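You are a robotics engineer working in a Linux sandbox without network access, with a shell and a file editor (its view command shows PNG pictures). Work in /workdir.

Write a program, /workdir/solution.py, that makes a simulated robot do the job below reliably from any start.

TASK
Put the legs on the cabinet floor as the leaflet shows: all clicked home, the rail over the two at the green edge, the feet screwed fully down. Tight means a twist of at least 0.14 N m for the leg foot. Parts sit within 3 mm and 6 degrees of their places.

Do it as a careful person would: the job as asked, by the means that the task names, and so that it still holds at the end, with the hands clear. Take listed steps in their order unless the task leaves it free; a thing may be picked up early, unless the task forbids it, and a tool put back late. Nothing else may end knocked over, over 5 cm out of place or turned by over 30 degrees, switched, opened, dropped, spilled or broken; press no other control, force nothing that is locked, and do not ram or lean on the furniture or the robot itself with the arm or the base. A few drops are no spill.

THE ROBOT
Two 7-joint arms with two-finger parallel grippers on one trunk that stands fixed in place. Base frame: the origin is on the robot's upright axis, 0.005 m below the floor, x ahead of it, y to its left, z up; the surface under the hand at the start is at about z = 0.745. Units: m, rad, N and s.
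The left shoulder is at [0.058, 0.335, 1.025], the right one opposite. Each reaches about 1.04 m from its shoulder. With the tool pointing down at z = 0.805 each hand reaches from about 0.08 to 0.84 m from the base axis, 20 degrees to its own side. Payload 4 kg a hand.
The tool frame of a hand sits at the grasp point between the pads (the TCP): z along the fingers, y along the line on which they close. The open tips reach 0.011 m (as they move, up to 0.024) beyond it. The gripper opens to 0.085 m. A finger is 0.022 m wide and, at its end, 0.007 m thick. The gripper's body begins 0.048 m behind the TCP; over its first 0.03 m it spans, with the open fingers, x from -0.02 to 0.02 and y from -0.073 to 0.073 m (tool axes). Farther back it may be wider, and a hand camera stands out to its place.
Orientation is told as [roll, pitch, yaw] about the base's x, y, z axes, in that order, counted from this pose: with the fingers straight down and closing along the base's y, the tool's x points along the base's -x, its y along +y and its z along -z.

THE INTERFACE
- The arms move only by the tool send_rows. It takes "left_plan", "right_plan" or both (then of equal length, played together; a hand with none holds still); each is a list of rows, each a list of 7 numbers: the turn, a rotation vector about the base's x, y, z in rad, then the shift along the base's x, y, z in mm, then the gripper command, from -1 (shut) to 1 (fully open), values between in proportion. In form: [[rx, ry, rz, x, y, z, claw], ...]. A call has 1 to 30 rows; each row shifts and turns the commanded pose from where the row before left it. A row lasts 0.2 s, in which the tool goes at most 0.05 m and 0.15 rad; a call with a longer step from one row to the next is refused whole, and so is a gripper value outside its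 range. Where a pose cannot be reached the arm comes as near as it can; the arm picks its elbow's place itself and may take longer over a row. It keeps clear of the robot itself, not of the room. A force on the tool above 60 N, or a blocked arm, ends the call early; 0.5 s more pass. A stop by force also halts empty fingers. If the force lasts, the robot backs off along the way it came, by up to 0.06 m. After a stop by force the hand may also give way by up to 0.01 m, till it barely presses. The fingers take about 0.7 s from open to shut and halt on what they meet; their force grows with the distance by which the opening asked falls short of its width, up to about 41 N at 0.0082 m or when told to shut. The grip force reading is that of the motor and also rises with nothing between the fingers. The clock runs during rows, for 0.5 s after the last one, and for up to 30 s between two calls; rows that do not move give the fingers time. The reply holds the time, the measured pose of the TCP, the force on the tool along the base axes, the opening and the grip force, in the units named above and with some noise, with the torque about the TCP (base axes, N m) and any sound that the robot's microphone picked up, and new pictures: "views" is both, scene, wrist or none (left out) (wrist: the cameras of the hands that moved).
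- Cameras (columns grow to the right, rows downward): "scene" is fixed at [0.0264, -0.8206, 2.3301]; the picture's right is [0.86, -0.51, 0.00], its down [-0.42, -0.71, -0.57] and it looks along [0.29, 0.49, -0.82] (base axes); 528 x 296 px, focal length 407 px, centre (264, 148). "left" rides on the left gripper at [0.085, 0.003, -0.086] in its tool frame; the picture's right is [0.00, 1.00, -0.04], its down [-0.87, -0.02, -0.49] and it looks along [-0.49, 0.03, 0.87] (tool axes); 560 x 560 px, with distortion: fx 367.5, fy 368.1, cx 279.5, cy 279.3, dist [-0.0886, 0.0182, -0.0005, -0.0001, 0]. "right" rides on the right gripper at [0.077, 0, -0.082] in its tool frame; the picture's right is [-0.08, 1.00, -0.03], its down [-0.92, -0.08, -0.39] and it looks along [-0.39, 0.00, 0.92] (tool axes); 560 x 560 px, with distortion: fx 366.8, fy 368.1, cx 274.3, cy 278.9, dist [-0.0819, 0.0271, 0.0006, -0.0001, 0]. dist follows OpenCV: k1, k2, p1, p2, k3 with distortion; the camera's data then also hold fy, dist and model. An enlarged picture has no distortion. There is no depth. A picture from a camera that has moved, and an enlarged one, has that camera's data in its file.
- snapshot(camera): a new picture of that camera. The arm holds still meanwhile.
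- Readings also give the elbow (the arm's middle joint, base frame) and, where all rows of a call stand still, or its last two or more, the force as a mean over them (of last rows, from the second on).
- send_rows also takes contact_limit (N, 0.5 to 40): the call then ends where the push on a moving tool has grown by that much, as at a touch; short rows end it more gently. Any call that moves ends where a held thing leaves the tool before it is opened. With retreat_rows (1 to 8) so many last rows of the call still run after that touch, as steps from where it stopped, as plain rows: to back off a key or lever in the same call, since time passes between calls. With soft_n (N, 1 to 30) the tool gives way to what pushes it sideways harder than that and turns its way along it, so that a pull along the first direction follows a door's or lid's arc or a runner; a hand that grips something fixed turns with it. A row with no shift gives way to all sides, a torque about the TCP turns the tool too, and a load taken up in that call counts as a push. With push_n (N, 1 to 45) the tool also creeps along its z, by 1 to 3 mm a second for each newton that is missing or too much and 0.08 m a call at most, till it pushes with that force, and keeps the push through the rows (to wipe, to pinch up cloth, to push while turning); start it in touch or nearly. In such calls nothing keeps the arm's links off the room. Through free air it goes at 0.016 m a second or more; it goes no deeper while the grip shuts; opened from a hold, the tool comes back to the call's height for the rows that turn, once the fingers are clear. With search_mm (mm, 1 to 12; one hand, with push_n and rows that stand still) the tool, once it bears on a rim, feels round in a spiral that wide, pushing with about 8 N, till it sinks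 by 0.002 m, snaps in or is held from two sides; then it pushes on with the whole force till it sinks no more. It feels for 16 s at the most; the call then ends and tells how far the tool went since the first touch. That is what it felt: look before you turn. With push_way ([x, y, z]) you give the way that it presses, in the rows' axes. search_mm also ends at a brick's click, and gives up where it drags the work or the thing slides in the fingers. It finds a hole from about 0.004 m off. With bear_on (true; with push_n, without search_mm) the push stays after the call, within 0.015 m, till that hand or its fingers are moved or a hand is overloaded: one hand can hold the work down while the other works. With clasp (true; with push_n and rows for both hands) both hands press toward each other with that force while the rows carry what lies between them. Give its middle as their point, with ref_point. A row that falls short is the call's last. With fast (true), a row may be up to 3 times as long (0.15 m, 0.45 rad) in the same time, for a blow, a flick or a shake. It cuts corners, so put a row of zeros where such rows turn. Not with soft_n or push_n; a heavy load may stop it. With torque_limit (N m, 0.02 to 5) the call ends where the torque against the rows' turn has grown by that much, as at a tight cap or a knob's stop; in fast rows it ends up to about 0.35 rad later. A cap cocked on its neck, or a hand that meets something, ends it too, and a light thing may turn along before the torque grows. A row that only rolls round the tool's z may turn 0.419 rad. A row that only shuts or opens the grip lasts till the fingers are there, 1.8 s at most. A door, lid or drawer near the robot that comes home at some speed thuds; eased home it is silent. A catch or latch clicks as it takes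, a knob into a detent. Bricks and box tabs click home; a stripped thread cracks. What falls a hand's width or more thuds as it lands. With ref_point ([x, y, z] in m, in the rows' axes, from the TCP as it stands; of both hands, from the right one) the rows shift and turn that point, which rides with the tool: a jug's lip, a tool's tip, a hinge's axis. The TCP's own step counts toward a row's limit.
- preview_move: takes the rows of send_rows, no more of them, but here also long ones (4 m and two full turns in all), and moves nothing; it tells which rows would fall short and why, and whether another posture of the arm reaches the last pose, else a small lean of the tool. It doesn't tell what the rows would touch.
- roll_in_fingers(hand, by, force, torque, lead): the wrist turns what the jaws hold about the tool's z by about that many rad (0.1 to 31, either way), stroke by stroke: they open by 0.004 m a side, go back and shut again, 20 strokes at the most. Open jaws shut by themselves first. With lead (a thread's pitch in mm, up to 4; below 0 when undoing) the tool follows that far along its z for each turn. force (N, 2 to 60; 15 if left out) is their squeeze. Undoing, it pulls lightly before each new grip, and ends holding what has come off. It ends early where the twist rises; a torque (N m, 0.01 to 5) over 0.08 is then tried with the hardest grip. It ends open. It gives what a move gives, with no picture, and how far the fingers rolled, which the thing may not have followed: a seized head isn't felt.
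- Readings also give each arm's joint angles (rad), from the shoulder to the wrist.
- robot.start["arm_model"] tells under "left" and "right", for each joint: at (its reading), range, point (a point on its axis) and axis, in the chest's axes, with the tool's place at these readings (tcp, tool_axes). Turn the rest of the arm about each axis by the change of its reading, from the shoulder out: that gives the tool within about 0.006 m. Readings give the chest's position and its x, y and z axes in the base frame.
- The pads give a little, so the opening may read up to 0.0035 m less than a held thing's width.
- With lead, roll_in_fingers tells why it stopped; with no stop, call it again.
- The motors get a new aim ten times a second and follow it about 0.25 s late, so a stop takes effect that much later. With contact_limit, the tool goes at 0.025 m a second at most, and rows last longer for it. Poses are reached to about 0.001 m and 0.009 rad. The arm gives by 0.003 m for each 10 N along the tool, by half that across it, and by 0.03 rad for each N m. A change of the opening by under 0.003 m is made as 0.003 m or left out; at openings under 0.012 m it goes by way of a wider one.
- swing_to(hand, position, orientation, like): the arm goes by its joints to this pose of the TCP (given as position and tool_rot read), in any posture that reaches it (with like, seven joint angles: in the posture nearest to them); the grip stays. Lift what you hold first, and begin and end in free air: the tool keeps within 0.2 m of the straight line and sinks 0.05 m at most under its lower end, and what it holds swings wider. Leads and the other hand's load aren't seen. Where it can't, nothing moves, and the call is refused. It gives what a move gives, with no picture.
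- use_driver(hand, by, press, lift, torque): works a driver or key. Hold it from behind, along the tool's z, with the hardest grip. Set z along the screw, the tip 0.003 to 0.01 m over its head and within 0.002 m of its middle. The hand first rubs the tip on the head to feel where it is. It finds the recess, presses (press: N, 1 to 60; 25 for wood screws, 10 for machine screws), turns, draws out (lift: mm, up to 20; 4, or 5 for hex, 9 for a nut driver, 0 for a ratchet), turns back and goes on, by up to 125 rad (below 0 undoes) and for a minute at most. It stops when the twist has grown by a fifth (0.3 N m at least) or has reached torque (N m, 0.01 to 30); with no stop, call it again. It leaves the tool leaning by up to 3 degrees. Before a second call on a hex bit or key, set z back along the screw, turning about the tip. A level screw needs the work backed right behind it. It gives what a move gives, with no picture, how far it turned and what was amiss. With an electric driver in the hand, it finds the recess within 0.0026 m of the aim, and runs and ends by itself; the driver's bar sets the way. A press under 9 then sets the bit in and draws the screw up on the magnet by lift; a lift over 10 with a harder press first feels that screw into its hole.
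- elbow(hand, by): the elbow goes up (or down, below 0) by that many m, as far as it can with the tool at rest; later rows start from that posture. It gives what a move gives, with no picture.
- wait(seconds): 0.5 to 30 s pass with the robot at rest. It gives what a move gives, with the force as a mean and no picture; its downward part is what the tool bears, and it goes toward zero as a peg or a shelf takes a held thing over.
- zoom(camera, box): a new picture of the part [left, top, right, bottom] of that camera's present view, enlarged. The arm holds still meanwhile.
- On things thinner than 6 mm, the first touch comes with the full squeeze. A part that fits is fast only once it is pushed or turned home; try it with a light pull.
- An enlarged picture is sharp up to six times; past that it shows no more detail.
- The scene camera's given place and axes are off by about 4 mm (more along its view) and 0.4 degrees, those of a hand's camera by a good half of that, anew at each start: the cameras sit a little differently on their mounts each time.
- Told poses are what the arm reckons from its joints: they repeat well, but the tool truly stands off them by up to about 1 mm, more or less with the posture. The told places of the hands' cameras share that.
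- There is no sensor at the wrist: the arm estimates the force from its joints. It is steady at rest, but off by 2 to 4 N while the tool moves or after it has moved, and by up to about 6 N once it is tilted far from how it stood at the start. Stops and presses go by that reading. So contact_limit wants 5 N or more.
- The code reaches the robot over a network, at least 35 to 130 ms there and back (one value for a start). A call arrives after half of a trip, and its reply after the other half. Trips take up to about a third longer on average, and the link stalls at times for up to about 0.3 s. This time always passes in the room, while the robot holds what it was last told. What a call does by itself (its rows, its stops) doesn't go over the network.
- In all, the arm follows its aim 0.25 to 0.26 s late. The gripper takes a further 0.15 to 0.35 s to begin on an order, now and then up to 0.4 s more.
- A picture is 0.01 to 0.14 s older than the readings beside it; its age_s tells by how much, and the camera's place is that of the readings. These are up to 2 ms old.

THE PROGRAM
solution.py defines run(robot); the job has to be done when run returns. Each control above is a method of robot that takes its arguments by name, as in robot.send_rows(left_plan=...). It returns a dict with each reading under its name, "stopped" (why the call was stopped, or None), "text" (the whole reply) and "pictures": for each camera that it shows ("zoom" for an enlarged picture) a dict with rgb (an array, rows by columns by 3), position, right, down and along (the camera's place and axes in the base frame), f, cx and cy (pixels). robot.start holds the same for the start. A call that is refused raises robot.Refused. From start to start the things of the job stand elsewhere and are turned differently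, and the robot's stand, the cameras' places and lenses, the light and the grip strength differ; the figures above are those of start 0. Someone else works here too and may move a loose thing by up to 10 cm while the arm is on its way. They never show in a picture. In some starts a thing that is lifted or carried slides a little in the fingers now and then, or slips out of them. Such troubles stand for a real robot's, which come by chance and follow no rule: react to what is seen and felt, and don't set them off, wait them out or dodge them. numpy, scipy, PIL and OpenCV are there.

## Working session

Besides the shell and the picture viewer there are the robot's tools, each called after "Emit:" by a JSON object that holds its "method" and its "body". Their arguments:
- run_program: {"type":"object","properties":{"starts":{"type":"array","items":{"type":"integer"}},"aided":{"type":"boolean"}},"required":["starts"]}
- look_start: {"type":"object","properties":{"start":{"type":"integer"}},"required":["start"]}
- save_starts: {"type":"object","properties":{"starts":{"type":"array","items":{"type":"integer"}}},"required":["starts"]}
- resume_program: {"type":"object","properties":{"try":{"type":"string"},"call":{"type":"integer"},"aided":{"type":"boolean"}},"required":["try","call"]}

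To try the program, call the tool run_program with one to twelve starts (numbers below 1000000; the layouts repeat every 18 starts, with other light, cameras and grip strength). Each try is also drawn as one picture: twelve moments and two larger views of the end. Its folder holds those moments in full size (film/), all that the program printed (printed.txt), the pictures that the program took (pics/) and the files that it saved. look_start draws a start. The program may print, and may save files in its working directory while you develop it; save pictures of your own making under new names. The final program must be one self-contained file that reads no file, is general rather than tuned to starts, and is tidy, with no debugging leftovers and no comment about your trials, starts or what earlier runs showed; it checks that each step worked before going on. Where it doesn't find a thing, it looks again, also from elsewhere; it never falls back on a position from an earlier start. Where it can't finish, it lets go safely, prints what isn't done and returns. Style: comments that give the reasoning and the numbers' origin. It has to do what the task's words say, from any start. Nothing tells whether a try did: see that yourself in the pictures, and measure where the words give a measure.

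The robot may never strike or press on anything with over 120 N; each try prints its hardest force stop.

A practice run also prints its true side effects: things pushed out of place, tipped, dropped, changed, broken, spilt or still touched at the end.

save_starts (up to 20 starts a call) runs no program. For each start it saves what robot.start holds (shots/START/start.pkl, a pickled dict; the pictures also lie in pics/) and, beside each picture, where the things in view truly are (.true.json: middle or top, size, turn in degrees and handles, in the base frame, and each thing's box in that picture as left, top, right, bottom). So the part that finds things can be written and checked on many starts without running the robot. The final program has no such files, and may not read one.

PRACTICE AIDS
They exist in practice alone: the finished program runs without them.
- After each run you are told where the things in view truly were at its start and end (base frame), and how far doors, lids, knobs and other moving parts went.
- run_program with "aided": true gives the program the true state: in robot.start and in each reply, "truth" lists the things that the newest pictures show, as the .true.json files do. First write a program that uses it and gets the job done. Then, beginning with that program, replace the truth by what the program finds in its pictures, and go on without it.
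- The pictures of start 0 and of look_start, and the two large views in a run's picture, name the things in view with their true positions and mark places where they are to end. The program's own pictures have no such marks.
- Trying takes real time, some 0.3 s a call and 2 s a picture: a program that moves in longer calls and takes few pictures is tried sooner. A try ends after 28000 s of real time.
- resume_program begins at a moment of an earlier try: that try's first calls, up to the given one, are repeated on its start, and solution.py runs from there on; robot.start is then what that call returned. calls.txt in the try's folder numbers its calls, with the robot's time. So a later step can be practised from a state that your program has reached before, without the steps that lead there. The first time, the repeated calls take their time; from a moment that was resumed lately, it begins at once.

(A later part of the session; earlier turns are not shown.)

Emit:
{"method": "run_program", "body": {"starts": [0,1,2,3]}}

```text
start 0: the program ran to its end; ended at 399 s after 225 calls; force stops 0; side effects: none; picture: runs/011_start0/film.png
truly, at the start (base frame, m): plinth rail middle [0.587, -0.36, 0.755], turned 177.0 degrees; knock-in leg holder middle [0.593, -0.097, 0.761], turned -74.0 degrees; knock-in leg holder middle [0.452, -0.17, 0.761], turned -23.0 degrees; knock-in leg holder middle [0.579, 0.592, 0.761], turned -55.0 degrees; knock-in leg holder middle [0.474, 0.431, 0.761], turned -87.0 degrees; cabinet leg middle [0.746, 0.481, 0.765], turned -178.0 degrees; cabinet leg middle [0.712, -0.068, 0.796], turned -75.0 degrees; cabinet leg middle [0.592, 0.467, 0.765], turned 37.0 degrees; cabinet leg middle [0.834, -0.13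, 0.765], turned -23.0 degrees; leg foot middle [0.559, -0.203, 0.761], turned 117.0 degrees; leg foot middle [0.365, 0.441, 0.761], turned -82.0 degrees; leg foot middle [0.403, 0.564, 0.761], turned 22.0 degrees; leg foot middle [0.719, -0.197, 0.761], turned -176.0 degrees; cabinet floor panel middle [0.551, 0.15, 0.755], turned -86.0 degrees; leaflet middle [0.864, 0.192, 0.872], turned -81.0 degrees
truly, at the end (base frame, m): plinth rail middle [0.587, -0.368, 0.755], turned 179.0 degrees; knock-in leg holder middle [0.518, -0.288, 0.761], turned -59.0 degrees; knock-in leg holder middle [0.663, 0.017, 0.777], turned -104.0 degrees; knock-in leg holder middle [0.492, 0.059, 0.783], turned -104.0 degrees; cabinet leg middle [0.746, 0.481, 0.765], turned -178.0 degrees; cabinet leg middle [0.713, -0.068, 0.796], turned -75.0 degrees; cabinet leg middle [0.592, 0.467, 0.765], turned 37.0 degrees; cabinet leg middle [0.834, -0.13, 0.765], turned -23.0 degrees; leg foot middle [0.556, -0.326, 0.761], turned 127.0 degrees; leg foot middle [0.365, 0.441, 0.761], turned -82.0 degrees; leg foot middle [0.403, 0.564, 0.761], turned 22.0 degrees; leg foot middle [0.719, -0.197, 0.761], turned -176.0 degrees
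Looking again, because the holder is no longer where it was.
Looking again, because the left arm fell short.
Looking again, because the left arm fell short.
Not done: the holder at (-125, -90) mm from the panel's middle.
Not done: the holder at (125, -90) mm from the panel's middle.
Not done: the holder at (125, 90) mm from the panel's middle.
Not done: the leg at (-125, -90) mm from the panel's middle.
Not done: the leg at (125, -90) mm from the panel's middle.
Not done: the leg at (-125, 90) mm from the panel's middle.
Not done: the leg at (125, 90) mm from the panel's middle.
Not done: the rail at (0, -90) mm from the panel's middle.
Not done: the foot at (-125, -90) mm from the panel's middle.
Not done: the foot at (125, -90) mm from the panel's middle.
Not done: the foot at (-125, 90) mm from the panel's middle.
Not done: the foot at (125, 90) mm from the panel's middle. cpu 47

start 1: the program ran to its end; ended at 538 s after 290 calls; force stops 0; side effects: none; picture: runs/011_start1/film.png
truly, at the start (base frame, m): plinth rail middle [0.564, -0.431, 0.749], turned -6.0 degrees; knock-in leg holder middle [0.784, -0.325, 0.756], turned -66.0 degrees; knock-in leg holder middle [0.418, -0.25, 0.756], turned 173.0 degrees; knock-in leg holder middle [0.684, 0.327, 0.756], turned -62.0 degrees; knock-in leg holder middle [0.804, 0.416, 0.756], turned 126.0 degrees; cabinet leg middle [0.826, 0.274, 0.76], turned -134.0 degrees; cabinet leg middle [0.745, -0.175, 0.759], turned 97.0 degrees; cabinet leg middle [0.565, 0.391, 0.76], turned 174.0 degrees; cabinet leg middle [0.663, -0.298, 0.794], turned -75.0 degrees; leg foot middle [0.405, 0.473, 0.756], turned 168.0 degrees; leg foot middle [0.574, -0.324, 0.756], turned 129.0 degrees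; leg foot middle [0.433, 0.377, 0.756], turned 62.0 degrees; leg foot middle [0.527, -0.233, 0.756], turned 18.0 degrees; cabinet floor panel middle [0.557, 0.034, 0.75], turned -92.0 degrees
truly, at the end (base frame, m): plinth rail middle [0.564, -0.431, 0.749], turned -6.0 degrees; knock-in leg holder middle [0.467, 0.169, 0.767], turned -92.0 degrees; knock-in leg holder middle [0.657, 0.163, 0.767], turned -92.0 degrees; knock-in leg holder middle [0.648, -0.102, 0.767], turned -92.0 degrees; knock-in leg holder middle [0.458, -0.096, 0.767], turned 88.0 degrees; cabinet leg middle [0.826, 0.274, 0.76], turned -134.0 degrees; cabinet leg middle [0.745, -0.175, 0.759], turned 97.0 degrees; cabinet leg middle [0.565, 0.391, 0.76], turned 174.0 degrees; cabinet leg middle [0.672, 0.171, 0.83], turned -75.0 degrees; leg foot middle [0.405, 0.473, 0.756], turned 168.0 degrees; leg foot middle [0.574, -0.324, 0.756], turned 129.0 degrees; leg foot middle [0.433, 0.377, 0.756], turned 62.0 degrees; leg foot middle [0.527, -0.233, 0.756], turned 18.0 degrees
Looking again, because the left arm fell short.
Looking again, because the left arm fell short.
Looking again, because the leg does not sit at its place.
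Not done: the leg at (-125, -90) mm from the panel's middle.
Not done: the leg at (125, -90) mm from the panel's middle.
Not done: the leg at (-125, 90) mm from the panel's middle.
Not done: the leg at (125, 90) mm from the panel's middle.
Not done: the rail at (0, -90) mm from the panel's middle.
Not done: the foot at (-125, -90) mm from the panel's middle.
Not done: the foot at (125, -90) mm from the panel's middle.
Not done: the foot at (-125, 90) mm from the panel's middle.
Not done: the foot at (125, 90) mm from the panel's middle. cpu 59

start 2: the program ran to its end; ended at 442 s after 235 calls; force stops 0; side effects: none; picture: runs/011_start2/film.png
truly, at the start (base frame, m): plinth rail middle [0.54, -0.532, 0.759], turned -23.0 degrees; knock-in leg holder middle [0.597, 0.297, 0.765], turned 149.0 degrees; knock-in leg holder middle [0.504, -0.645, 0.765], turned -69.0 degrees; knock-in leg holder middle [0.486, 0.303, 0.765], turned 90.0 degrees; knock-in leg holder middle [0.546, 0.193, 0.765], turned -12.0 degrees; cabinet leg middle [0.836, 0.128, 0.768], turned 42.0 degrees; cabinet leg middle [0.727, -0.373, 0.768], turned 159.0 degrees; cabinet leg middle [0.726, 0.204, 0.768], turned 111.0 degrees; cabinet leg middle [0.787, -0.47, 0.768], turned -18.0 degrees; leg foot middle [0.445, 0.201, 0.765], turned 11.0 degrees; leg foot middle [0.629, -0.394, 0.765], turned -87.0 degrees; leg foot middle [0.504, -0.379, 0.765], turned -107.0 degrees; leg foot middle [0.44, -0.414, 0.765], turned 34.0 degrees; cabinet floor panel middle [0.566, -0.122, 0.759], turned -93.0 degrees
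truly, at the end (base frame, m): plinth rail middle [0.54, -0.532, 0.759], turned -23.0 degrees; knock-in leg holder middle [0.597, 0.297, 0.765], turned 149.0 degrees; knock-in leg holder middle [0.486, 0.303, 0.765], turned 90.0 degrees; cabinet leg middle [0.836, 0.128, 0.768], turned 42.0 degrees; cabinet leg middle [0.727, -0.373, 0.768], turned 159.0 degrees; cabinet leg middle [0.726, 0.204, 0.768], turned 111.0 degrees; cabinet leg middle [0.787, -0.47, 0.768], turned -18.0 degrees; leg foot middle [0.445, 0.201, 0.765], turned 11.0 degrees; leg foot middle [0.629, -0.394, 0.765], turned -87.0 degrees; leg foot middle [0.504, -0.379, 0.765], turned -107.0 degrees; leg foot middle [0.44, -0.414, 0.765], turned 34.0 degrees
Looking again, because the right arm fell short.
Looking again, because the right arm fell short.
Looking again, because the right arm fell short.
Not done: the holder at (-125, -90) mm from the panel's middle.
Not done: the holder at (125, -90) mm from the panel's middle.
Not done: the holder at (-125, 90) mm from the panel's middle.
Not done: the leg at (-125, -90) mm from the panel's middle.
Not done: the leg at (125, -90) mm from the panel's middle.
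Not done: the leg at (-125, 90) mm from the panel's middle.
Not done: the leg at (125, 90) mm from the panel's middle.
Not done: the rail at (0, -90) mm from the panel's middle.
Not done: the foot at (-125, -90) mm from the panel's middle.
Not done: the foot at (125, -90) mm from the panel's middle.
Not done: the foot at (-125, 90) mm from the panel's middle.
Not done: the foot at (125, 90) mm from the panel's middle. cpu 48

start 3: the program ran to its end; ended at 431 s after 244 calls; force stops 0; side effects: none; picture: runs/011_start3/film.png
truly, at the start (base frame, m): plinth rail middle [0.587, -0.459, 0.757], turned 179.0 degrees; knock-in leg holder middle [0.841, -0.295, 0.764], turned 68.0 degrees; knock-in leg holder middle [0.442, -0.237, 0.764], turned 88.0 degrees; knock-in leg holder middle [0.639, 0.355, 0.764], turned -77.0 degrees; knock-in leg holder middle [0.669, -0.193, 0.764], turned -175.0 degrees; cabinet leg middle [0.726, 0.347, 0.768], turned -88.0 degrees; cabinet leg middle [0.844, -0.166, 0.768], turned 39.0 degrees; cabinet leg middle [0.697, 0.456, 0.768], turned 14.0 degrees; cabinet leg middle [0.689, -0.285, 0.768], turned -15.0 degrees; leg foot middle [0.515, 0.496, 0.764], turned 5.0 degrees; leg foot middle [0.56, -0.195, 0.764], turned -103.0 degrees; leg foot middle [0.538, 0.369, 0.764], turned -85.0 degrees; leg foot middle [0.448, 0.402, 0.764], turned 84.0 degrees; cabinet floor panel middle [0.584, 0.086, 0.758], turned -88.0 degrees
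truly, at the end (base frame, m): plinth rail middle [0.587, -0.459, 0.757], turned 179.0 degrees; knock-in leg holder middle [0.841, -0.295, 0.764], turned 68.0 degrees; knock-in leg holder middle [0.671, 0.219, 0.774], turned -88.0 degrees; knock-in leg holder middle [0.528, -0.037, 0.783], turned -120.0 degrees; cabinet leg middle [0.726, 0.347, 0.768], turned -88.0 degrees; cabinet leg middle [0.844, -0.166, 0.768], turned 39.0 degrees; cabinet leg middle [0.697, 0.456, 0.768], turned 14.0 degrees; cabinet leg middle [0.689, -0.285, 0.768], turned -15.0 degrees; leg foot middle [0.515, 0.496, 0.764], turned 5.0 degrees; leg foot middle [0.56, -0.195, 0.764], turned -103.0 degrees; leg foot middle [0.538, 0.369, 0.764], turned -85.0 degrees; leg foot middle [0.448, 0.402, 0.764], turned 84.0 degrees
Looking again, because the fingers missed the holder.
Looking again, because the right arm fell short.
Looking again, because the right arm fell short.
Not done: the holder at (-125, -90) mm from the panel's middle.
Not done: the holder at (125, -90) mm from the panel's middle.
Not done: the leg at (-125, -90) mm from the panel's middle.
Not done: the leg at (125, -90) mm from the panel's middle.
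Not done: the leg at (-125, 90) mm from the panel's middle.
Not done: the leg at (125, 90) mm from the panel's middle.
Not done: the rail at (0, -90) mm from the panel's middle.
Not done: the foot at (-125, -90) mm from the panel's middle.
Not done: the foot at (125, -90) mm from the panel's middle.
Not done: the foot at (-125, 90) mm from the panel's middle.
Not done: the foot at (125, 90) mm from the panel's middle. cpu 50
```

```bash
cd /workdir; for s in 0 1; do echo == $s; grep -v -e '^Not done' -e '^      ' runs/011_start$s/log.txt | cut -c1-210; done; tail -5 runs/011_start0/calls.txt | cut -c1-300
```

```text
== 0
[32] feel right 0.7637 0.0002 0.7632 [ 0.1 -1.   1. ] 0.3
[41] feel left 0.7636 -0.0 0.7632 [ 0.4 -1.  -0.3] -0.2
[43] panel [0.5512 0.1499 0.7637] 94.5 0.9802 [array([-1.2348,  0.9331, -1.4623]), array([3.4248, 1.7441, 4.7825])]
[69] leaflet 0.9307 [0.775 0.175 0.745]
[69] placed? holder (-125, -90) 0.064
[69] placed? holder (125, -90) 0.0717
[69] placed? holder (-125, 90) 0.0885
[69] placed? holder (125, 90) 0.0706
[69]     [('foot', 0, 0.95)]
[69] patch [0.4021 0.5675 0.745 ] 0.7781 138 0.9528 foot
[69]     [('foot', 0, 0.98)]
[69] patch [ 0.7191 -0.2021  0.745 ] 0.7701 135 0.9818 foot
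[69]     [('foot', 0, 0.98)]
[69] patch [ 0.559  -0.2066  0.745 ] 0.7625 129 0.9809 foot
[69]     [('leg', 85, 0.79), ('leg', 86, 0.78), ('holder', 110, 0.34), ('holder', 104, 0.28), ('foot', 59, 0.32), ('foot', 61, 0.23), ('foot', 90, 0.3), ('foot', 92, 0.24), ('foot', 170, 0.32)]
[69] patch [ 0.8629 -0.1427  0.745 ] 0.7495 168 0.786 leg
[69]     [('holder', 0, 0.98), ('holder', 0, 0.98)]
[69] patch [0.5757 0.6052 0.745 ] 0.7479 206 0.979 holder
[69]     [('leg', 86, 0.93), ('leg', 88, 0.55)]
[69] patch [0.7658 0.4836 0.745 ] 0.7411 184 0.927 leg
[69]     [('foot', 0, 0.92)]
[69] patch [0.364  0.4401 0.745 ] 0.7371 139 0.9192 foot
[69]     [('holder', 0, 0.95), ('holder', 0, 0.95)]
[69] patch [0.4741 0.4167 0.745 ] 0.7346 197 0.9506 holder
[69]     [('leg', 0, 0.75), ('holder', 119, 0.25), ('foot', 54, 0.32), ('foot', 57, 0.31), ('foot', 90, 0.27), ('foot', 92, 0.32)]
[69] patch [ 0.7125 -0.0662  0.745 ] 0.7308 65 0.7473 leg
[69]     [('holder', 0, 0.98), ('holder', 0, 0.98)]
[69] patch [ 0.4433 -0.1635  0.745 ] 0.7301 199 0.9821 holder
[69]     [('holder', 0, 0.91), ('holder', 7, 0.58)]
[69] patch [ 0.5932 -0.0796  0.745 ] 0.7295 198 0.9125 holder
[69]     [('leg', 86, 0.93), ('leg', 85, 0.93)]
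[69] patch [0.5793 0.457  0.745 ] 0.7258 185 0.9339 leg
[69]     []
[69] patch [ 0.4367 -0.5412  0.745 ] 0.5764 55 0 None
[69]     []
[69] patch [ 0.4965 -0.5365  0.745 ] 0.4762 38 0 None
[69]     [('leg', 79, 0.35), ('holder', 60, 0.36), ('holder', 67, 0.3), ('holder', 110, 0.41), ('holder', 98, 0.34), ('foot', 97, 0.38), ('foot', 97, 0.38), ('foot', 167, 0.35)]
[69] patch [ 1.0228 -0.4432  0.745 ] 0.4294 171 0.4117 holder
[69] rail 0.959
PARTS h[ 0.452 -0.17   0.761]T0 h[0.579 0.592 0.761]T0 h[0.474 0.431 0.761]T0 h[ 0.593 -0.097  0.761]T0 l[0.592 0.466 0.765]T85 l[0.746 0.481 0.766]T86 l[ 0.834 -0.13   0.765]T85 l[ 0.713 -0.068  0.796]T0 r[ 0.
[69] PLAN 125.7 left holder [0.579  0.5915 0.7613] slant 0.0 to (-125, 90) cost -17.1
[73] look again holder 0.0257 0.0502 [20.4 14.6  0. ] -5.2
Looking again, because the holder is no longer where it was.
[121] track panel [ 0.  -4.1] -0.0053 0.9725
[121] leaflet 0.9289 [0.775 0.175 0.745]
[121] placed? holder (-125, -90) 0.0641
[121] placed? holder (125, -90) 0.0725
[121] placed? holder (-125, 90) 0.079
[121] placed? holder (125, 90) 0.0718
[121]     [('foot', 0, 0.94)]
[121] patch [0.4021 0.5675 0.745 ] 0.7788 140 0.9393 foot
[121]     [('foot', 0, 0.98)]
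[121] patch [ 0.7191 -0.2021  0.745 ] 0.7716 138 0.9815 foot
[121]     [('foot', 0, 0.99)]
[121] patch [ 0.563  -0.2063  0.745 ] 0.763 128 0.9857 foot
[121]     [('leg', 86, 0.8), ('leg', 86, 0.79), ('holder', 61, 0.31), ('holder', 109, 0.34), ('foot', 53, 0.34), ('foot', 53, 0.34), ('foot', 84, 0.3), ('foot', 80, 0.39), ('foot', 173, 0.32)]
[121] patch [ 0.8629 -0.1427  0.745 ] 0.7489 170 0.7958 leg
[121]     [('holder', 0, 0.98), ('holder', 0, 0.98)]
[121] patch [0.6472 0.6148 0.745 ] 0.7476 208 0.9809 holder
[121]     [('leg', 86, 0.92), ('leg', 90, 0.55)]
[121] patch [0.7658 0.4836 0.745 ] 0.7399 181 0.9196 leg
[121]     [('foot', 0, 0.92)]
[121] patch [0.364  0.4401 0.745 ] 0.7362 141 0.9223 foot
[121]     [('holder', 0, 0.95), ('holder', 0, 0.95)]
[121] patch [0.4741 0.4167 0.745 ] 0.7351 198 0.9547 holder
[121]     [('leg', 86, 0.94), ('leg', 86, 0.94)]
[121] patch [0.5793 0.457  0.745 ] 0.7342 185 0.9435 leg
[121]     [('holder', 0, 0.92), ('holder', 0, 0.91)]
[121] patch [ 0.5932 -0.0796  0.745 ] 0.732 197 0.9152 holder
[121]     [('leg', 0, 0.73), ('foot', 64, 0.3), ('foot', 58, 0.3), ('foot', 96, 0.28), ('foot', 93, 0.27)]
[121] patch [ 0.7122 -0.0622  0.745 ] 0.7304 64 0.7345 leg
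[121]     [('holder', 0, 0.99), ('holder', 0, 0.99)]
[121] patch [ 0.4433 -0.1635  0.745 ] 0.73 199 0.9852 holder
[121]     []
[121] patch [ 0.4327 -0.5415  0.745 ] 0.563 54 0 None
[121]     []
[121] patch [ 0.4925 -0.5368  0.745 ] 0.4797 40 0 None
[121]     [('leg', 83, 0.19), ('holder', 70, 0.3), ('holder', 66, 0.34), ('holder', 95, 0.35), ('holder', 95, 0.35), ('foot', 98, 0.37), ('foot', 98, 0.35), ('foot', 169, 0.32)]
[121] patch [ 1.0501 -0.433   0.745 ] 0.4665 136 0.3712 foot
[121] rail 0.9536
PARTS h[ 0.452 -0.17   0.761]T0 h[0.649 0.602 0.762]T0 h[0.474 0.431 0.761]T0 h[ 0.594 -0.097  0.759]T0 l[0.592 0.466 0.766]T86 l[0.746 0.481 0.767]T86 l[ 0.835 -0.13   0.763]T86 l[ 0.713 -0.068  0.796]T0 r[ 0.
[121] PLAN 212.9 left holder [0.6487 0.6018 0.7618] slant 0.0 to (-125, 90) cost -17.1
[125] look again holder 0.9969 0.8419 [0.1371 0.1285 0.    ] -0.2162
[127] grasp None [ 0.2327 -0.1646 -0.4307]
[128] gap 0.0433 0.0425 [-0.4 -0.5  1.2]
[130] in hand holder 0.9013 [-0.572   0.5213  0.2314] [-0.036  -0.3934  0.1652]
[130] track panel [ 0.0873 -0.1275] -0.0082 0.98
[132] lower True 6.7 [-0.0457  0.0497] [-0.7 -1.5 -0.5] []
[133] press None [0.6316 0.2786 0.7939] [-9.9 -0.1 29.2] []
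[134] press None [0.6309 0.2787 0.7907] [-17.5   1.2  46.4] ['snap']
[139] track panel [-0.0276  0.3021] -0.0093 1.0
[139] height holder (-125, 90) 0.8795 0.44
[139] PLAN 256.2 left holder [0.4741 0.4309 0.7609] slant -7.5 to (-125, -90) cost -14.7
[141] look again holder 0.9943 0.8991 [-0.6149  0.1998  0.    ] -0.4727
[143] grasp None [ 0.2478  0.8271 -0.0449]
[144] gap 0.0416 0.0425 [-0.7 -1.8  0.1]
[146] in hand holder 0.8733 [-0.3585 -0.6136 -0.3216] [ 0.0801 -1.3027 -0.4093]
[146] track panel [1.1219 0.1497] 0.0141 0.9259
[148] lower True 8.6 [-0.491   0.3814] [-0.8 -0.8  0.1] []
[149] press None [0.4572 0.2663 0.7998] [-8.9  2.3 38.5] []
[150] press None [0.4576 0.2657 0.8001] [-9.8  0.7 44.6] []
Looking again, because the left arm fell short.
[204] track panel [ 2.9 -4.3] -0.0388 0.9135
[204] leaflet 0.925 [0.77  0.18  0.745]
[204] placed? holder (-125, -90) 0.0751
[204] placed? holder (125, -90) 0.0396
[204] placed? holder (125, 90) 0.0723
[204]     [('foot', 0, 0.95)]
[204] patch [0.4024 0.5635 0.745 ] 0.7807 138 0.9479 foot
[204]     [('foot', 0, 0.99)]
[204] patch [ 0.7191 -0.2021  0.745 ] 0.7715 135 0.9858 foot
[204]     [('foot', 0, 0.99)]
[204] patch [ 0.559  -0.2066  0.745 ] 0.7624 130 0.9893 foot
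[204]     [('leg', 86, 0.93), ('leg', 86, 0.93)]
[204] patch [0.5793 0.457  0.745 ] 0.7582 186 0.9272 leg
[204]     [('foot', 0, 0.94)]
[204] patch [0.364  0.4401 0.745 ] 0.7558 142 0.9399 foot
[204]     [('holder', 0, 0.9), ('holder', 0, 0.9)]
[204] patch [0.4988 0.0495 0.7637] 0.7496 190 0.8991 holder
[204]     [('leg', 86, 0.77), ('leg', 86, 0.77), ('holder', 111, 0.33), ('holder', 103, 0.28), ('foot', 53, 0.34), ('foot', 64, 0.31), ('foot', 81, 0.38), ('foot', 90, 0.25), ('foot', 173, 0.32)]
[204] patch [ 0.8629 -0.1427  0.745 ] 0.7491 169 0.7744 leg
[204]     [('leg', 86, 0.92), ('leg', 88, 0.56)]
[204] patch [0.7658 0.4836 0.745 ] 0.7395 193 0.9243 leg
[204]     [('holder', 0, 0.94), ('holder', 8, 0.51)]
[204] patch [ 0.5932 -0.0796  0.745 ] 0.736 202 0.9368 holder
[204]     [('leg', 0, 0.76), ('holder', 119, 0.25), ('foot', 60, 0.27), ('foot', 61, 0.3), ('foot', 95, 0.28), ('foot', 92, 0.24)]
[204] patch [ 0.7122 -0.0622  0.745 ] 0.7325 65 0.7579 leg
[204]     [('holder', 0, 0.93), ('holder', 0, 0.93)]
[204] patch [ 0.4433 -0.1635  0.745 ] 0.7285 201 0.9327 holder
[204]     []
[204] patch [ 0.4327 -0.5415  0.745 ] 0.5688 52 0 None
[204]     [('holder', 68, 0.33), ('holder', 59, 0.35), ('holder', 95, 0.34), ('holder', 98, 0.36), ('foot', 94, 0.36), ('foot', 95, 0.37)]
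[204] patch [ 1.0501 -0.433   0.745 ] 0.487 131 0.3714 foot
[204]     []
[204] patch [ 0.4925 -0.5368  0.745 ] 0.4739 37 0 None
[204] rail 0.9557
PARTS h[ 0.594 -0.097  0.759]T0 h[ 0.452 -0.17   0.761]T0 h[0.499 0.056 0.78 ]T0 l[0.592 0.466 0.765]T86 l[0.746 0.481 0.766]T86 l[ 0.834 -0.13   0.764]T86 l[ 0.713 -0.068  0.796]T0 r[ 0.587 -0.361  0.755]T0 f[
[204] PLAN 349.9 left holder [0.4989 0.0558 0.7802] slant -7.5 to (-125, -90) cost -14.7
[208] look again holder 0.9801 0.885 [-0.5868 -0.3795  0.    ] 0.1207
[210] grasp None [-0.0597  0.1557 -0.2323]
[211] gap 0.0433 0.0425 [-1.  -0.7  1.8]
[213] in hand holder 0.9156 [-0.2888 -0.1832 -0.1103] [-0.0898 -0.3537  0.4577]
[213] track panel [1.0754 0.4145] 0.0554 0.9072
[215] lower True 5.7 [-0.515 -0.24 ] [-1.3 -1.6 -3.2] []
[216] press None [0.4573 0.2648 0.7924] [-7.9  0.7 30.5] []
[217] press None [0.457  0.2647 0.7919] [-11.9   1.1  44. ] []
Looking again, because the left arm fell short.
== 1
[32] feel right 0.7583 -0.0 0.7571 [-1.   0.6 -0.1] 0.0
[41] feel left 0.7574 0.0002 0.7571 [-1.   0.4  0.5] -0.3
[43] panel [0.5579 0.0342 0.7579] 88.0 1.0513 [array([ 2.0679,  2.8155, -5.1517]), array([ 1.4838, -0.4193, -0.0658])]
[69] leaflet 0.8634 [ 0.805  -0.015   0.7381]
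[69] placed? holder (-125, -90) 0.0613
[69] placed? holder (125, -90) 0.0625
[69] placed? holder (-125, 90) 0.0874
[69] placed? holder (125, 90) 0.0599
[69]     [('leg', 87, 0.83), ('leg', 86, 0.83), ('holder', 63, 0.25), ('holder', 111, 0.34), ('holder', 113, 0.33), ('holder', 122, 0.3), ('holder', 166, 0.35), ('foot', 70, 0.39), ('foot', 60, 0.32), ('foot', 
[69] patch [0.7975 0.2459 0.7381] 0.7514 170 0.8329 leg
[69]     [('foot', 0, 0.95)]
[69] patch [ 0.5288 -0.2249  0.7381] 0.7474 147 0.9491 foot
[69]     [('foot', 0, 0.9)]
[69] patch [0.4054 0.4798 0.7381] 0.7416 147 0.9044 foot
[69]     [('leg', 86, 0.78), ('leg', 86, 0.79), ('holder', 111, 0.35), ('foot', 57, 0.3), ('foot', 63, 0.33), ('foot', 91, 0.4), ('foot', 94, 0.32), ('foot', 168, 0.3)]
[69] patch [ 0.7753 -0.1575  0.7381] 0.7398 202 0.7858 leg
[69]     [('holder', 0, 0.97), ('holder', 0, 0.97)]
[69] patch [ 0.793  -0.3383  0.7381] 0.7325 226 0.9701 holder
[69]     [('foot', 0, 0.89)]
[69] patch [0.4338 0.3748 0.7381] 0.7278 147 0.8865 foot
[69]     [('leg', 86, 0.96)]
[69] patch [0.5305 0.3954 0.7381] 0.7228 179 0.9571 leg
[69]     [('holder', 0, 0.97), ('holder', 0, 0.97)]
[69] patch [0.8039 0.4298 0.7381] 0.7227 241 0.9747 holder
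[69]     [('holder', 0, 0.95), ('holder', 0, 0.95)]
[69] patch [0.6836 0.31   0.7381] 0.7197 235 0.9526 holder
[69]     [('foot', 0, 0.95)]
[69] patch [ 0.5732 -0.3265  0.7381] 0.7072 153 0.9464 foot
[69]     [('holder', 0, 0.88), ('holder', 0, 0.88)]
[69] patch [ 0.4116 -0.2568  0.7381] 0.6992 225 0.876 holder
[69]     [('leg', 0, 0.78), ('foot', 83, 0.29), ('foot', 85, 0.29)]
[69] patch [ 0.6624 -0.2937  0.7381] 0.6802 65 0.7776 leg
[69]     []
[69] patch [ 0.3581 -0.6392  0.7381] 0.5477 67 0 None
[69]     [('holder', 68, 0.36)]
[69] patch [1.0744 0.3803 0.7381] 0.4811 12 0.3647 holder
[69]     []
[69] patch [ 0.9954 -0.6135  0.7381] 0.4701 152 0 None
[69]     []
[69] patch [ 0.4221 -0.6414  0.7381] 0.4533 33 0 None
[69]     []
[69] patch [ 0.574  -0.6468  0.7381] 0.4051 89 0 None
[69] rail 0.9285
PARTS h[0.804 0.417 0.752]T0 h[ 0.784 -0.325  0.753]T0 h[0.684 0.328 0.753]T0 h[ 0.418 -0.249  0.751]T0 l[0.564 0.392 0.757]T86 l[0.826 0.276 0.758]T87 l[ 0.745 -0.175  0.756]T86 l[ 0.663 -0.298  0.791]T0 r[ 0.
[69] PLAN 125.9 left holder [0.6841 0.3278 0.7535] slant 0.0 to (-125, 90) cost -16.0
[73] look again holder 0.9983 0.8458 [-0.736  -0.6636  0.    ] -0.1051
[75] grasp None [ 0.4375 -0.2958  0.3182]
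[76] gap 0.0464 0.0456 [-1.  -0.6  0. ]
[78] in hand holder 0.8659 [-0.414   0.1935 -0.4093] [-0.1039 -1.1841 -0.0446]
[78] track panel [1.7 0.4] -0.0156 0.8836
[80] lower True 7.6 [ 0.4674 -1.0439] [-0.9  0.4  0.5] []
[81] press None [0.6635 0.1605 0.7939] [-4.9  5.6 29.5] []
[82] press None [0.6674 0.1601 0.7938] [-3.4  8.7 43.5] []
Looking again, because the left arm fell short.
[136] track panel [-1.5 -0. ] 0.0176 0.7667
[136] leaflet 0.859 [ 0.81   -0.015   0.7381]
[136] placed? holder (-125, -90) 0.073
[136] placed? holder (125, -90) 0.0269
[136] placed? holder (-125, 90) 0.093
[136] placed? holder (125, 90) 0.0684
[136]     [('leg', 87, 0.81), ('leg', 88, 0.81), ('holder', 57, 0.21), ('holder', 67, 0.25), ('holder', 105, 0.3), ('holder', 109, 0.32), ('foot', 60, 0.33), ('foot', 60, 0.35), ('foot', 90, 0.37), ('foot', 89,
[136] patch [0.7975 0.2459 0.7381] 0.7574 167 0.8092 leg
[136]     [('foot', 0, 0.9)]
[136] patch [0.4054 0.4798 0.7381] 0.7425 145 0.9027 foot
[136]     [('leg', 86, 0.95)]
[136] patch [0.5864 0.3894 0.7381] 0.7398 194 0.9532 leg
[136]     [('foot', 0, 0.94)]
[136] patch [ 0.5288 -0.2249  0.7381] 0.7397 145 0.9438 foot
[136]     [('holder', 0, 0.97), ('holder', 0, 0.97)]
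[136] patch [ 0.793  -0.3383  0.7381] 0.7311 226 0.9665 holder
[136]     [('leg', 86, 0.75), ('leg', 86, 0.74), ('holder', 106, 0.32), ('holder', 110, 0.31), ('foot', 58, 0.33), ('foot', 66, 0.28), ('foot', 177, 0.32)]
[136] patch [ 0.7793 -0.1577  0.7381] 0.7288 206 0.7482 leg
[136]     [('foot', 0, 0.9)]
[136] patch [0.4338 0.3748 0.7381] 0.7264 146 0.9031 foot
[136]     [('holder', 0, 0.97), ('holder', 0, 0.97)]
[136] patch [0.8039 0.4298 0.7381] 0.7258 237 0.9672 holder
[136]     [('holder', 0, 0.83), ('holder', 125, 0.49), ('holder', 125, 0.49), ('holder', 179, 0.81), ('holder', 179, 0.81), ('foot', 176, 0.46)]
[136] patch [ 0.5061 -0.072   0.7579] 0.7162 243 0.829 holder
[136]     [('foot', 0, 0.95)]
[136] patch [ 0.5732 -0.3265  0.7381] 0.7097 154 0.9541 foot
[136]     [('holder', 0, 0.89), ('holder', 0, 0.88)]
[136] patch [ 0.4116 -0.2568  0.7381] 0.6974 227 0.8857 holder
[136]     [('leg', 0, 0.79), ('foot', 87, 0.31), ('foot', 82, 0.3)]
[136] patch [ 0.6624 -0.2937  0.7381] 0.6789 66 0.7878 leg
[136]     []
[136] patch [ 0.3621 -0.6393  0.7381] 0.5359 62 0 None
[136]     [('holder', 67, 0.34)]
[136] patch [1.0744 0.3803 0.7381] 0.5311 35 0.3438 holder
[136]     []
[136] patch [ 0.9953 -0.6175  0.7381] 0.4763 170 0 None
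[136]     []
[136] patch [ 0.4301 -0.6417  0.7381] 0.4466 33 0 None
[136] rail 0.9093
PARTS h[0.804 0.417 0.75 ]T0 h[ 0.785 -0.325  0.752]T0 h[ 0.419 -0.249  0.752]T0 h[ 0.494 -0.084  0.774]T0 l[0.564 0.392 0.757]T86 l[0.826 0.276 0.757]T87 l[ 0.663 -0.297  0.791]T0 l[ 0.745 -0.174  0.756]T86 r[
[136] PLAN 244.1 left holder [ 0.4942 -0.0841  0.7741] slant 0.0 to (-125, 90) cost -16.0
[140] look again holder 0.9585 0.7668 [-0.4999 -0.5058  0.    ] 0.1281
[142] grasp None [ 0.0833  0.0367 -0.821 ]
[143] gap 0.0464 0.0456 [-2.6 -0.7  0.5]
[145] in hand holder 0.869 [-0.2836  0.0917  0.8397] [-0.1926 -1.0942  0.0811]
[145] track panel [ 1.2207 -0.2223] 0.4189 0.9103
[147] lower True 7.1 [ 0.7367 -0.593 ] [-1.1 -0.5  0. ] []
[148] press None [0.6607 0.1617 0.7938] [-11.6   3.2  32. ] []
[149] press None [0.6613 0.1616 0.7936] [-14.6   5.1  45.5] []
Looking again, because the left arm fell short.
[203] track panel [-1.1319  0.197 ] 0.5903 0.7755
[203] leaflet 0.8984 [ 0.805  -0.01    0.7381]
[203] placed? holder (-125, -90) 0.0727
[203] placed? holder (125, -90) 0.0266
[203] placed? holder (-125, 90) 0.0892
[203] placed? holder (125, 90) 0.0709
[203]     [('leg', 86, 0.82), ('leg', 86, 0.82), ('holder', 67, 0.3), ('holder', 68, 0.28), ('holder', 109, 0.3), ('holder', 104, 0.29), ('holder', 122, 0.3), ('holder', 124, 0.35), ('holder', 173, 0.36), ('hol
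[203] patch [0.7975 0.2459 0.7381] 0.7634 160 0.8234 leg
[203]     [('foot', 0, 0.93)]
[203] patch [0.4014 0.48   0.7381] 0.756 151 0.9295 foot
[203]     [('leg', 86, 0.83), ('leg', 85, 0.51), ('foot', 69, 0.33), ('foot', 63, 0.29), ('foot', 87, 0.35), ('foot', 98, 0.26), ('foot', 175, 0.27)]
[203] patch [ 0.7793 -0.1577  0.7381] 0.7398 189 0.827 leg
[203]     [('foot', 0, 0.95)]
[203] patch [ 0.5288 -0.2249  0.7381] 0.7395 150 0.9466 foot
[203]     [('leg', 86, 0.96)]
[203] patch [0.5864 0.3894 0.7381] 0.7372 192 0.964 leg
[203]     [('foot', 0, 0.89)]
[203] patch [0.4338 0.3748 0.7381] 0.7351 148 0.8868 foot
[203]     [('holder', 0, 0.97), ('holder', 0, 0.97)]
[203] patch [ 0.793  -0.3383  0.7381] 0.7304 226 0.9745 holder
[203]     [('holder', 0, 0.97), ('holder', 0, 0.97)]
[203] patch [0.8039 0.4298 0.7381] 0.7271 233 0.9717 holder
[203]     [('holder', 0, 0.86), ('holder', 0, 0.86)]
[203] patch [ 0.4893 -0.0955  0.7579] 0.7185 241 0.8623 holder
[203]     [('holder', 0, 0.93), ('holder', 0, 0.93)]
[203] patch [ 0.4076 -0.2567  0.7381] 0.7045 224 0.9251 holder
[203]     [('foot', 0, 0.95)]
[203] patch [ 0.5732 -0.3265  0.7381] 0.6999 154 0.9498 foot
[203]     [('leg', 0, 0.74)]
[203] patch [ 0.6624 -0.2937  0.7381] 0.6679 67 0.7388 leg
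[203]     []
[203] patch [ 0.3621 -0.6393  0.7381] 0.6222 83 0 None
[203]     [('leg', 86, 0.31), ('leg', 78, 0.39), ('holder', 63, 0.26), ('holder', 62, 0.34), ('foot', 59, 0.27), ('foot', 61, 0.35), ('foot', 84, 0.29)]
[203] patch [1.0759 0.1961 0.7381] 0.5796 64 0.3944 leg
[203]     []
[203] patch [1.0791 0.2881 0.7381] 0.51 71 0 None
[203]     []
[203] patch [1.0821 0.372  0.7381] 0.4969 47 0 None
[203]     []
[203] patch [1.0853 0.464  0.7381] 0.4968 69 0 None
[203]     []
[203] patch [ 0.9876 -0.6093  0.7381] 0.4866 167 0 None
[203]     [('holder', 69, 0.25)]
[203] patch [1.0884 0.5519 0.7381] 0.4749 30 0.247 holder
[203]     []
[203] patch [ 0.4261 -0.6416  0.7381] 0.4541 22 0 None
[203]     [('leg', 87, 0.28), ('foot', 0, 0.28), ('holder', 64, 0.42), ('holder', 124, 0.43), ('foot', 62, 0.33), ('foot', 57, 0.53), ('foot', 82, 0.54), ('foot', 82, 0.53), ('foot', 177, 0.32)]
[203] patch [1.0438 0.6495 0.7381] 0.4335 17 0.5361 foot
[203] rail 0.918
PARTS h[ 0.785 -0.325  0.752]T0 h[0.805 0.417 0.752]T0 h[ 0.418 -0.249  0.752]T0 h[ 0.495 -0.083  0.775]T0 l[0.564 0.392 0.757]T86 l[ 0.745 -0.174  0.756]T86 l[0.826 0.275 0.755]T86 l[ 0.663 -0.298  0.79 ]T0 r[
[203] PLAN 358.6 left holder [ 0.4184 -0.2489  0.7519] slant 7.5 to (-125, 90) cost -15.8
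[207] look again holder 0.9999 0.6385 [-0.0145  0.6935  0.    ] 0.0217
[209] grasp None [ 0.2503  0.1655 -0.5604]
[210] gap 0.0464 0.0456 [-2.   0.2  2.5]
[212] in hand holder 0.7965 [ 1.1  0.1 -1.7] [-0.   2.3  1.3]
[212] track panel [0.3385 0.4152] 0.0002 1.0
[214] lower True 3.7 [-0.258   0.1595] [ 0.1  0.9 -3.2] []
[215] press None [0.6546 0.1623 0.7853] [-13.5   3.   24.9] ['snap']
[220] track panel [0.0585 0.3564] 0.0947 1.0
[220] height holder (-125, 90) 0.756 -0.6402
[220] PLAN 408.1 right holder [ 0.4948 -0.0827  0.7748] slant 0.0 to (125, 90) cost -15.1
[224] look again holder 0.7524 0.7984 [-0.3272 -1.2046  0.    ] 0.1072
[226] grasp None [-0.0644 -0.138  -0.0447]
[227] gap 0.0464 0.0456 [-0.4  0.  -1.2]
[229] in hand holder 0.8882 [-0.068   0.1558  0.7698] [-0.09    0.6542  0.1142]
[229] track panel [ 0.2 -1.8] -0.0827 0.9722
[231] lower True 7.1 [ 0.0541 -0.4656] [-0.7  0.  -0.5] []
[232] press None [ 0.6493 -0.1015  0.7864] [-11.7  -5.4  24.6] []
[233] press None [ 0.6492 -0.1014  0.785 ] [-21.2 -10.3  45.7] ['snap']
[238] track panel [-0.0083  0.9091] 0.07 1.0
[238] height holder (125, 90) 0.6402 -0.4536
[238] PLAN 436.9 right holder [ 0.7846 -0.3246  0.7517] slant 7.5 to (-125, -90) cost -13.4
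[240] look again holder 0.8979 0.6178 [1.6 0.1 0. ] -0.4534
[242] grasp None [-0.0647 -0.1459 -0.403 ]
[243] gap 0.0464 0.0456 [0.  0.1 1.7]
[245] in hand holder 0.7904 [-1.7  0.8 -2.7] [-0.5  1.8 -1. ]
[245] track panel [-1.1941 -0.2528] -0.0186 0.977
[247] lower True 4.2 [ 0.0615 -0.1952] [-0.8  1.2 -1.5] []
[248] press None [0.4688 0.1693 0.7865] [-7.9 -8.8 25.7] ['snap']
[253] track panel [ 0.8344 -0.0207] -0.0765 0.8065
[253] height holder (-125, -90) 0.7177 0.2428
[253] PLAN 462.0 left holder [0.8045 0.4171 0.7521] slant 7.5 to (125, -90) cost -12.1
[257] look again holder 0.9805 0.7115 [-0.7 -1.8  0. ] -0.355
[259] grasp None [0.3054 0.3996 0.346 ]
[260] gap 0.0448 0.0456 [-1.8  0.1  3.4]
[262] in hand holder 0.7412 [-0.  -0.1 -1.8] [ 0.2015  1.3861 -0.0325]
[262] track panel [-0.5626 -1.1388] -0.013 0.8131
[264] lower True 5.1 [-0.2222 -0.5199] [ 0.1 -0.3 -1.8] []
[265] press None [ 0.4579 -0.0948  0.7862] [-8.8  9.8 27.3] ['snap']
[270] track panel [ 0.8679 -0.3403] -0.0209 0.6186
[270] height holder (125, -90) 0.7269 0.5313
[270] PLAN 493.1 right leg [ 0.663  -0.2979  0.7899] slant 15.0 to (-125, 90) cost -15.8
[274] look again leg 1.0 0.9744 [ 0.2678 -0.1087  0.    ] 0.0579
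[276] grasp None [ 0.8086 -0.4198  0.3686]
[277] gap 0.0348 0.0347 [-2.  -0.4  0.8]
[279] in hand leg 0.8 [-3.7  0.2  3.7] [-0.5  6.5 -0.1]
[279] track panel [0.3 2.1] 0.0349 0.9703
[281] lower True 12.7 [-4.2 -2.5] [-1.2 -0.6  0.7] []
[284] FINISH 521.8 left leg (-125, 90)
[288] track panel [0.1254 0.4326] 0.0132 0.868
[288] height leg (-125, 90) 0.191 -0.3432
Looking again, because the leg does not sit at its place.
221 392.5 s send_rows
222 393.7 s send_rows
223 395.0 s send_rows
224 398.5 s send_rows
225 399.3 s swing_to
```

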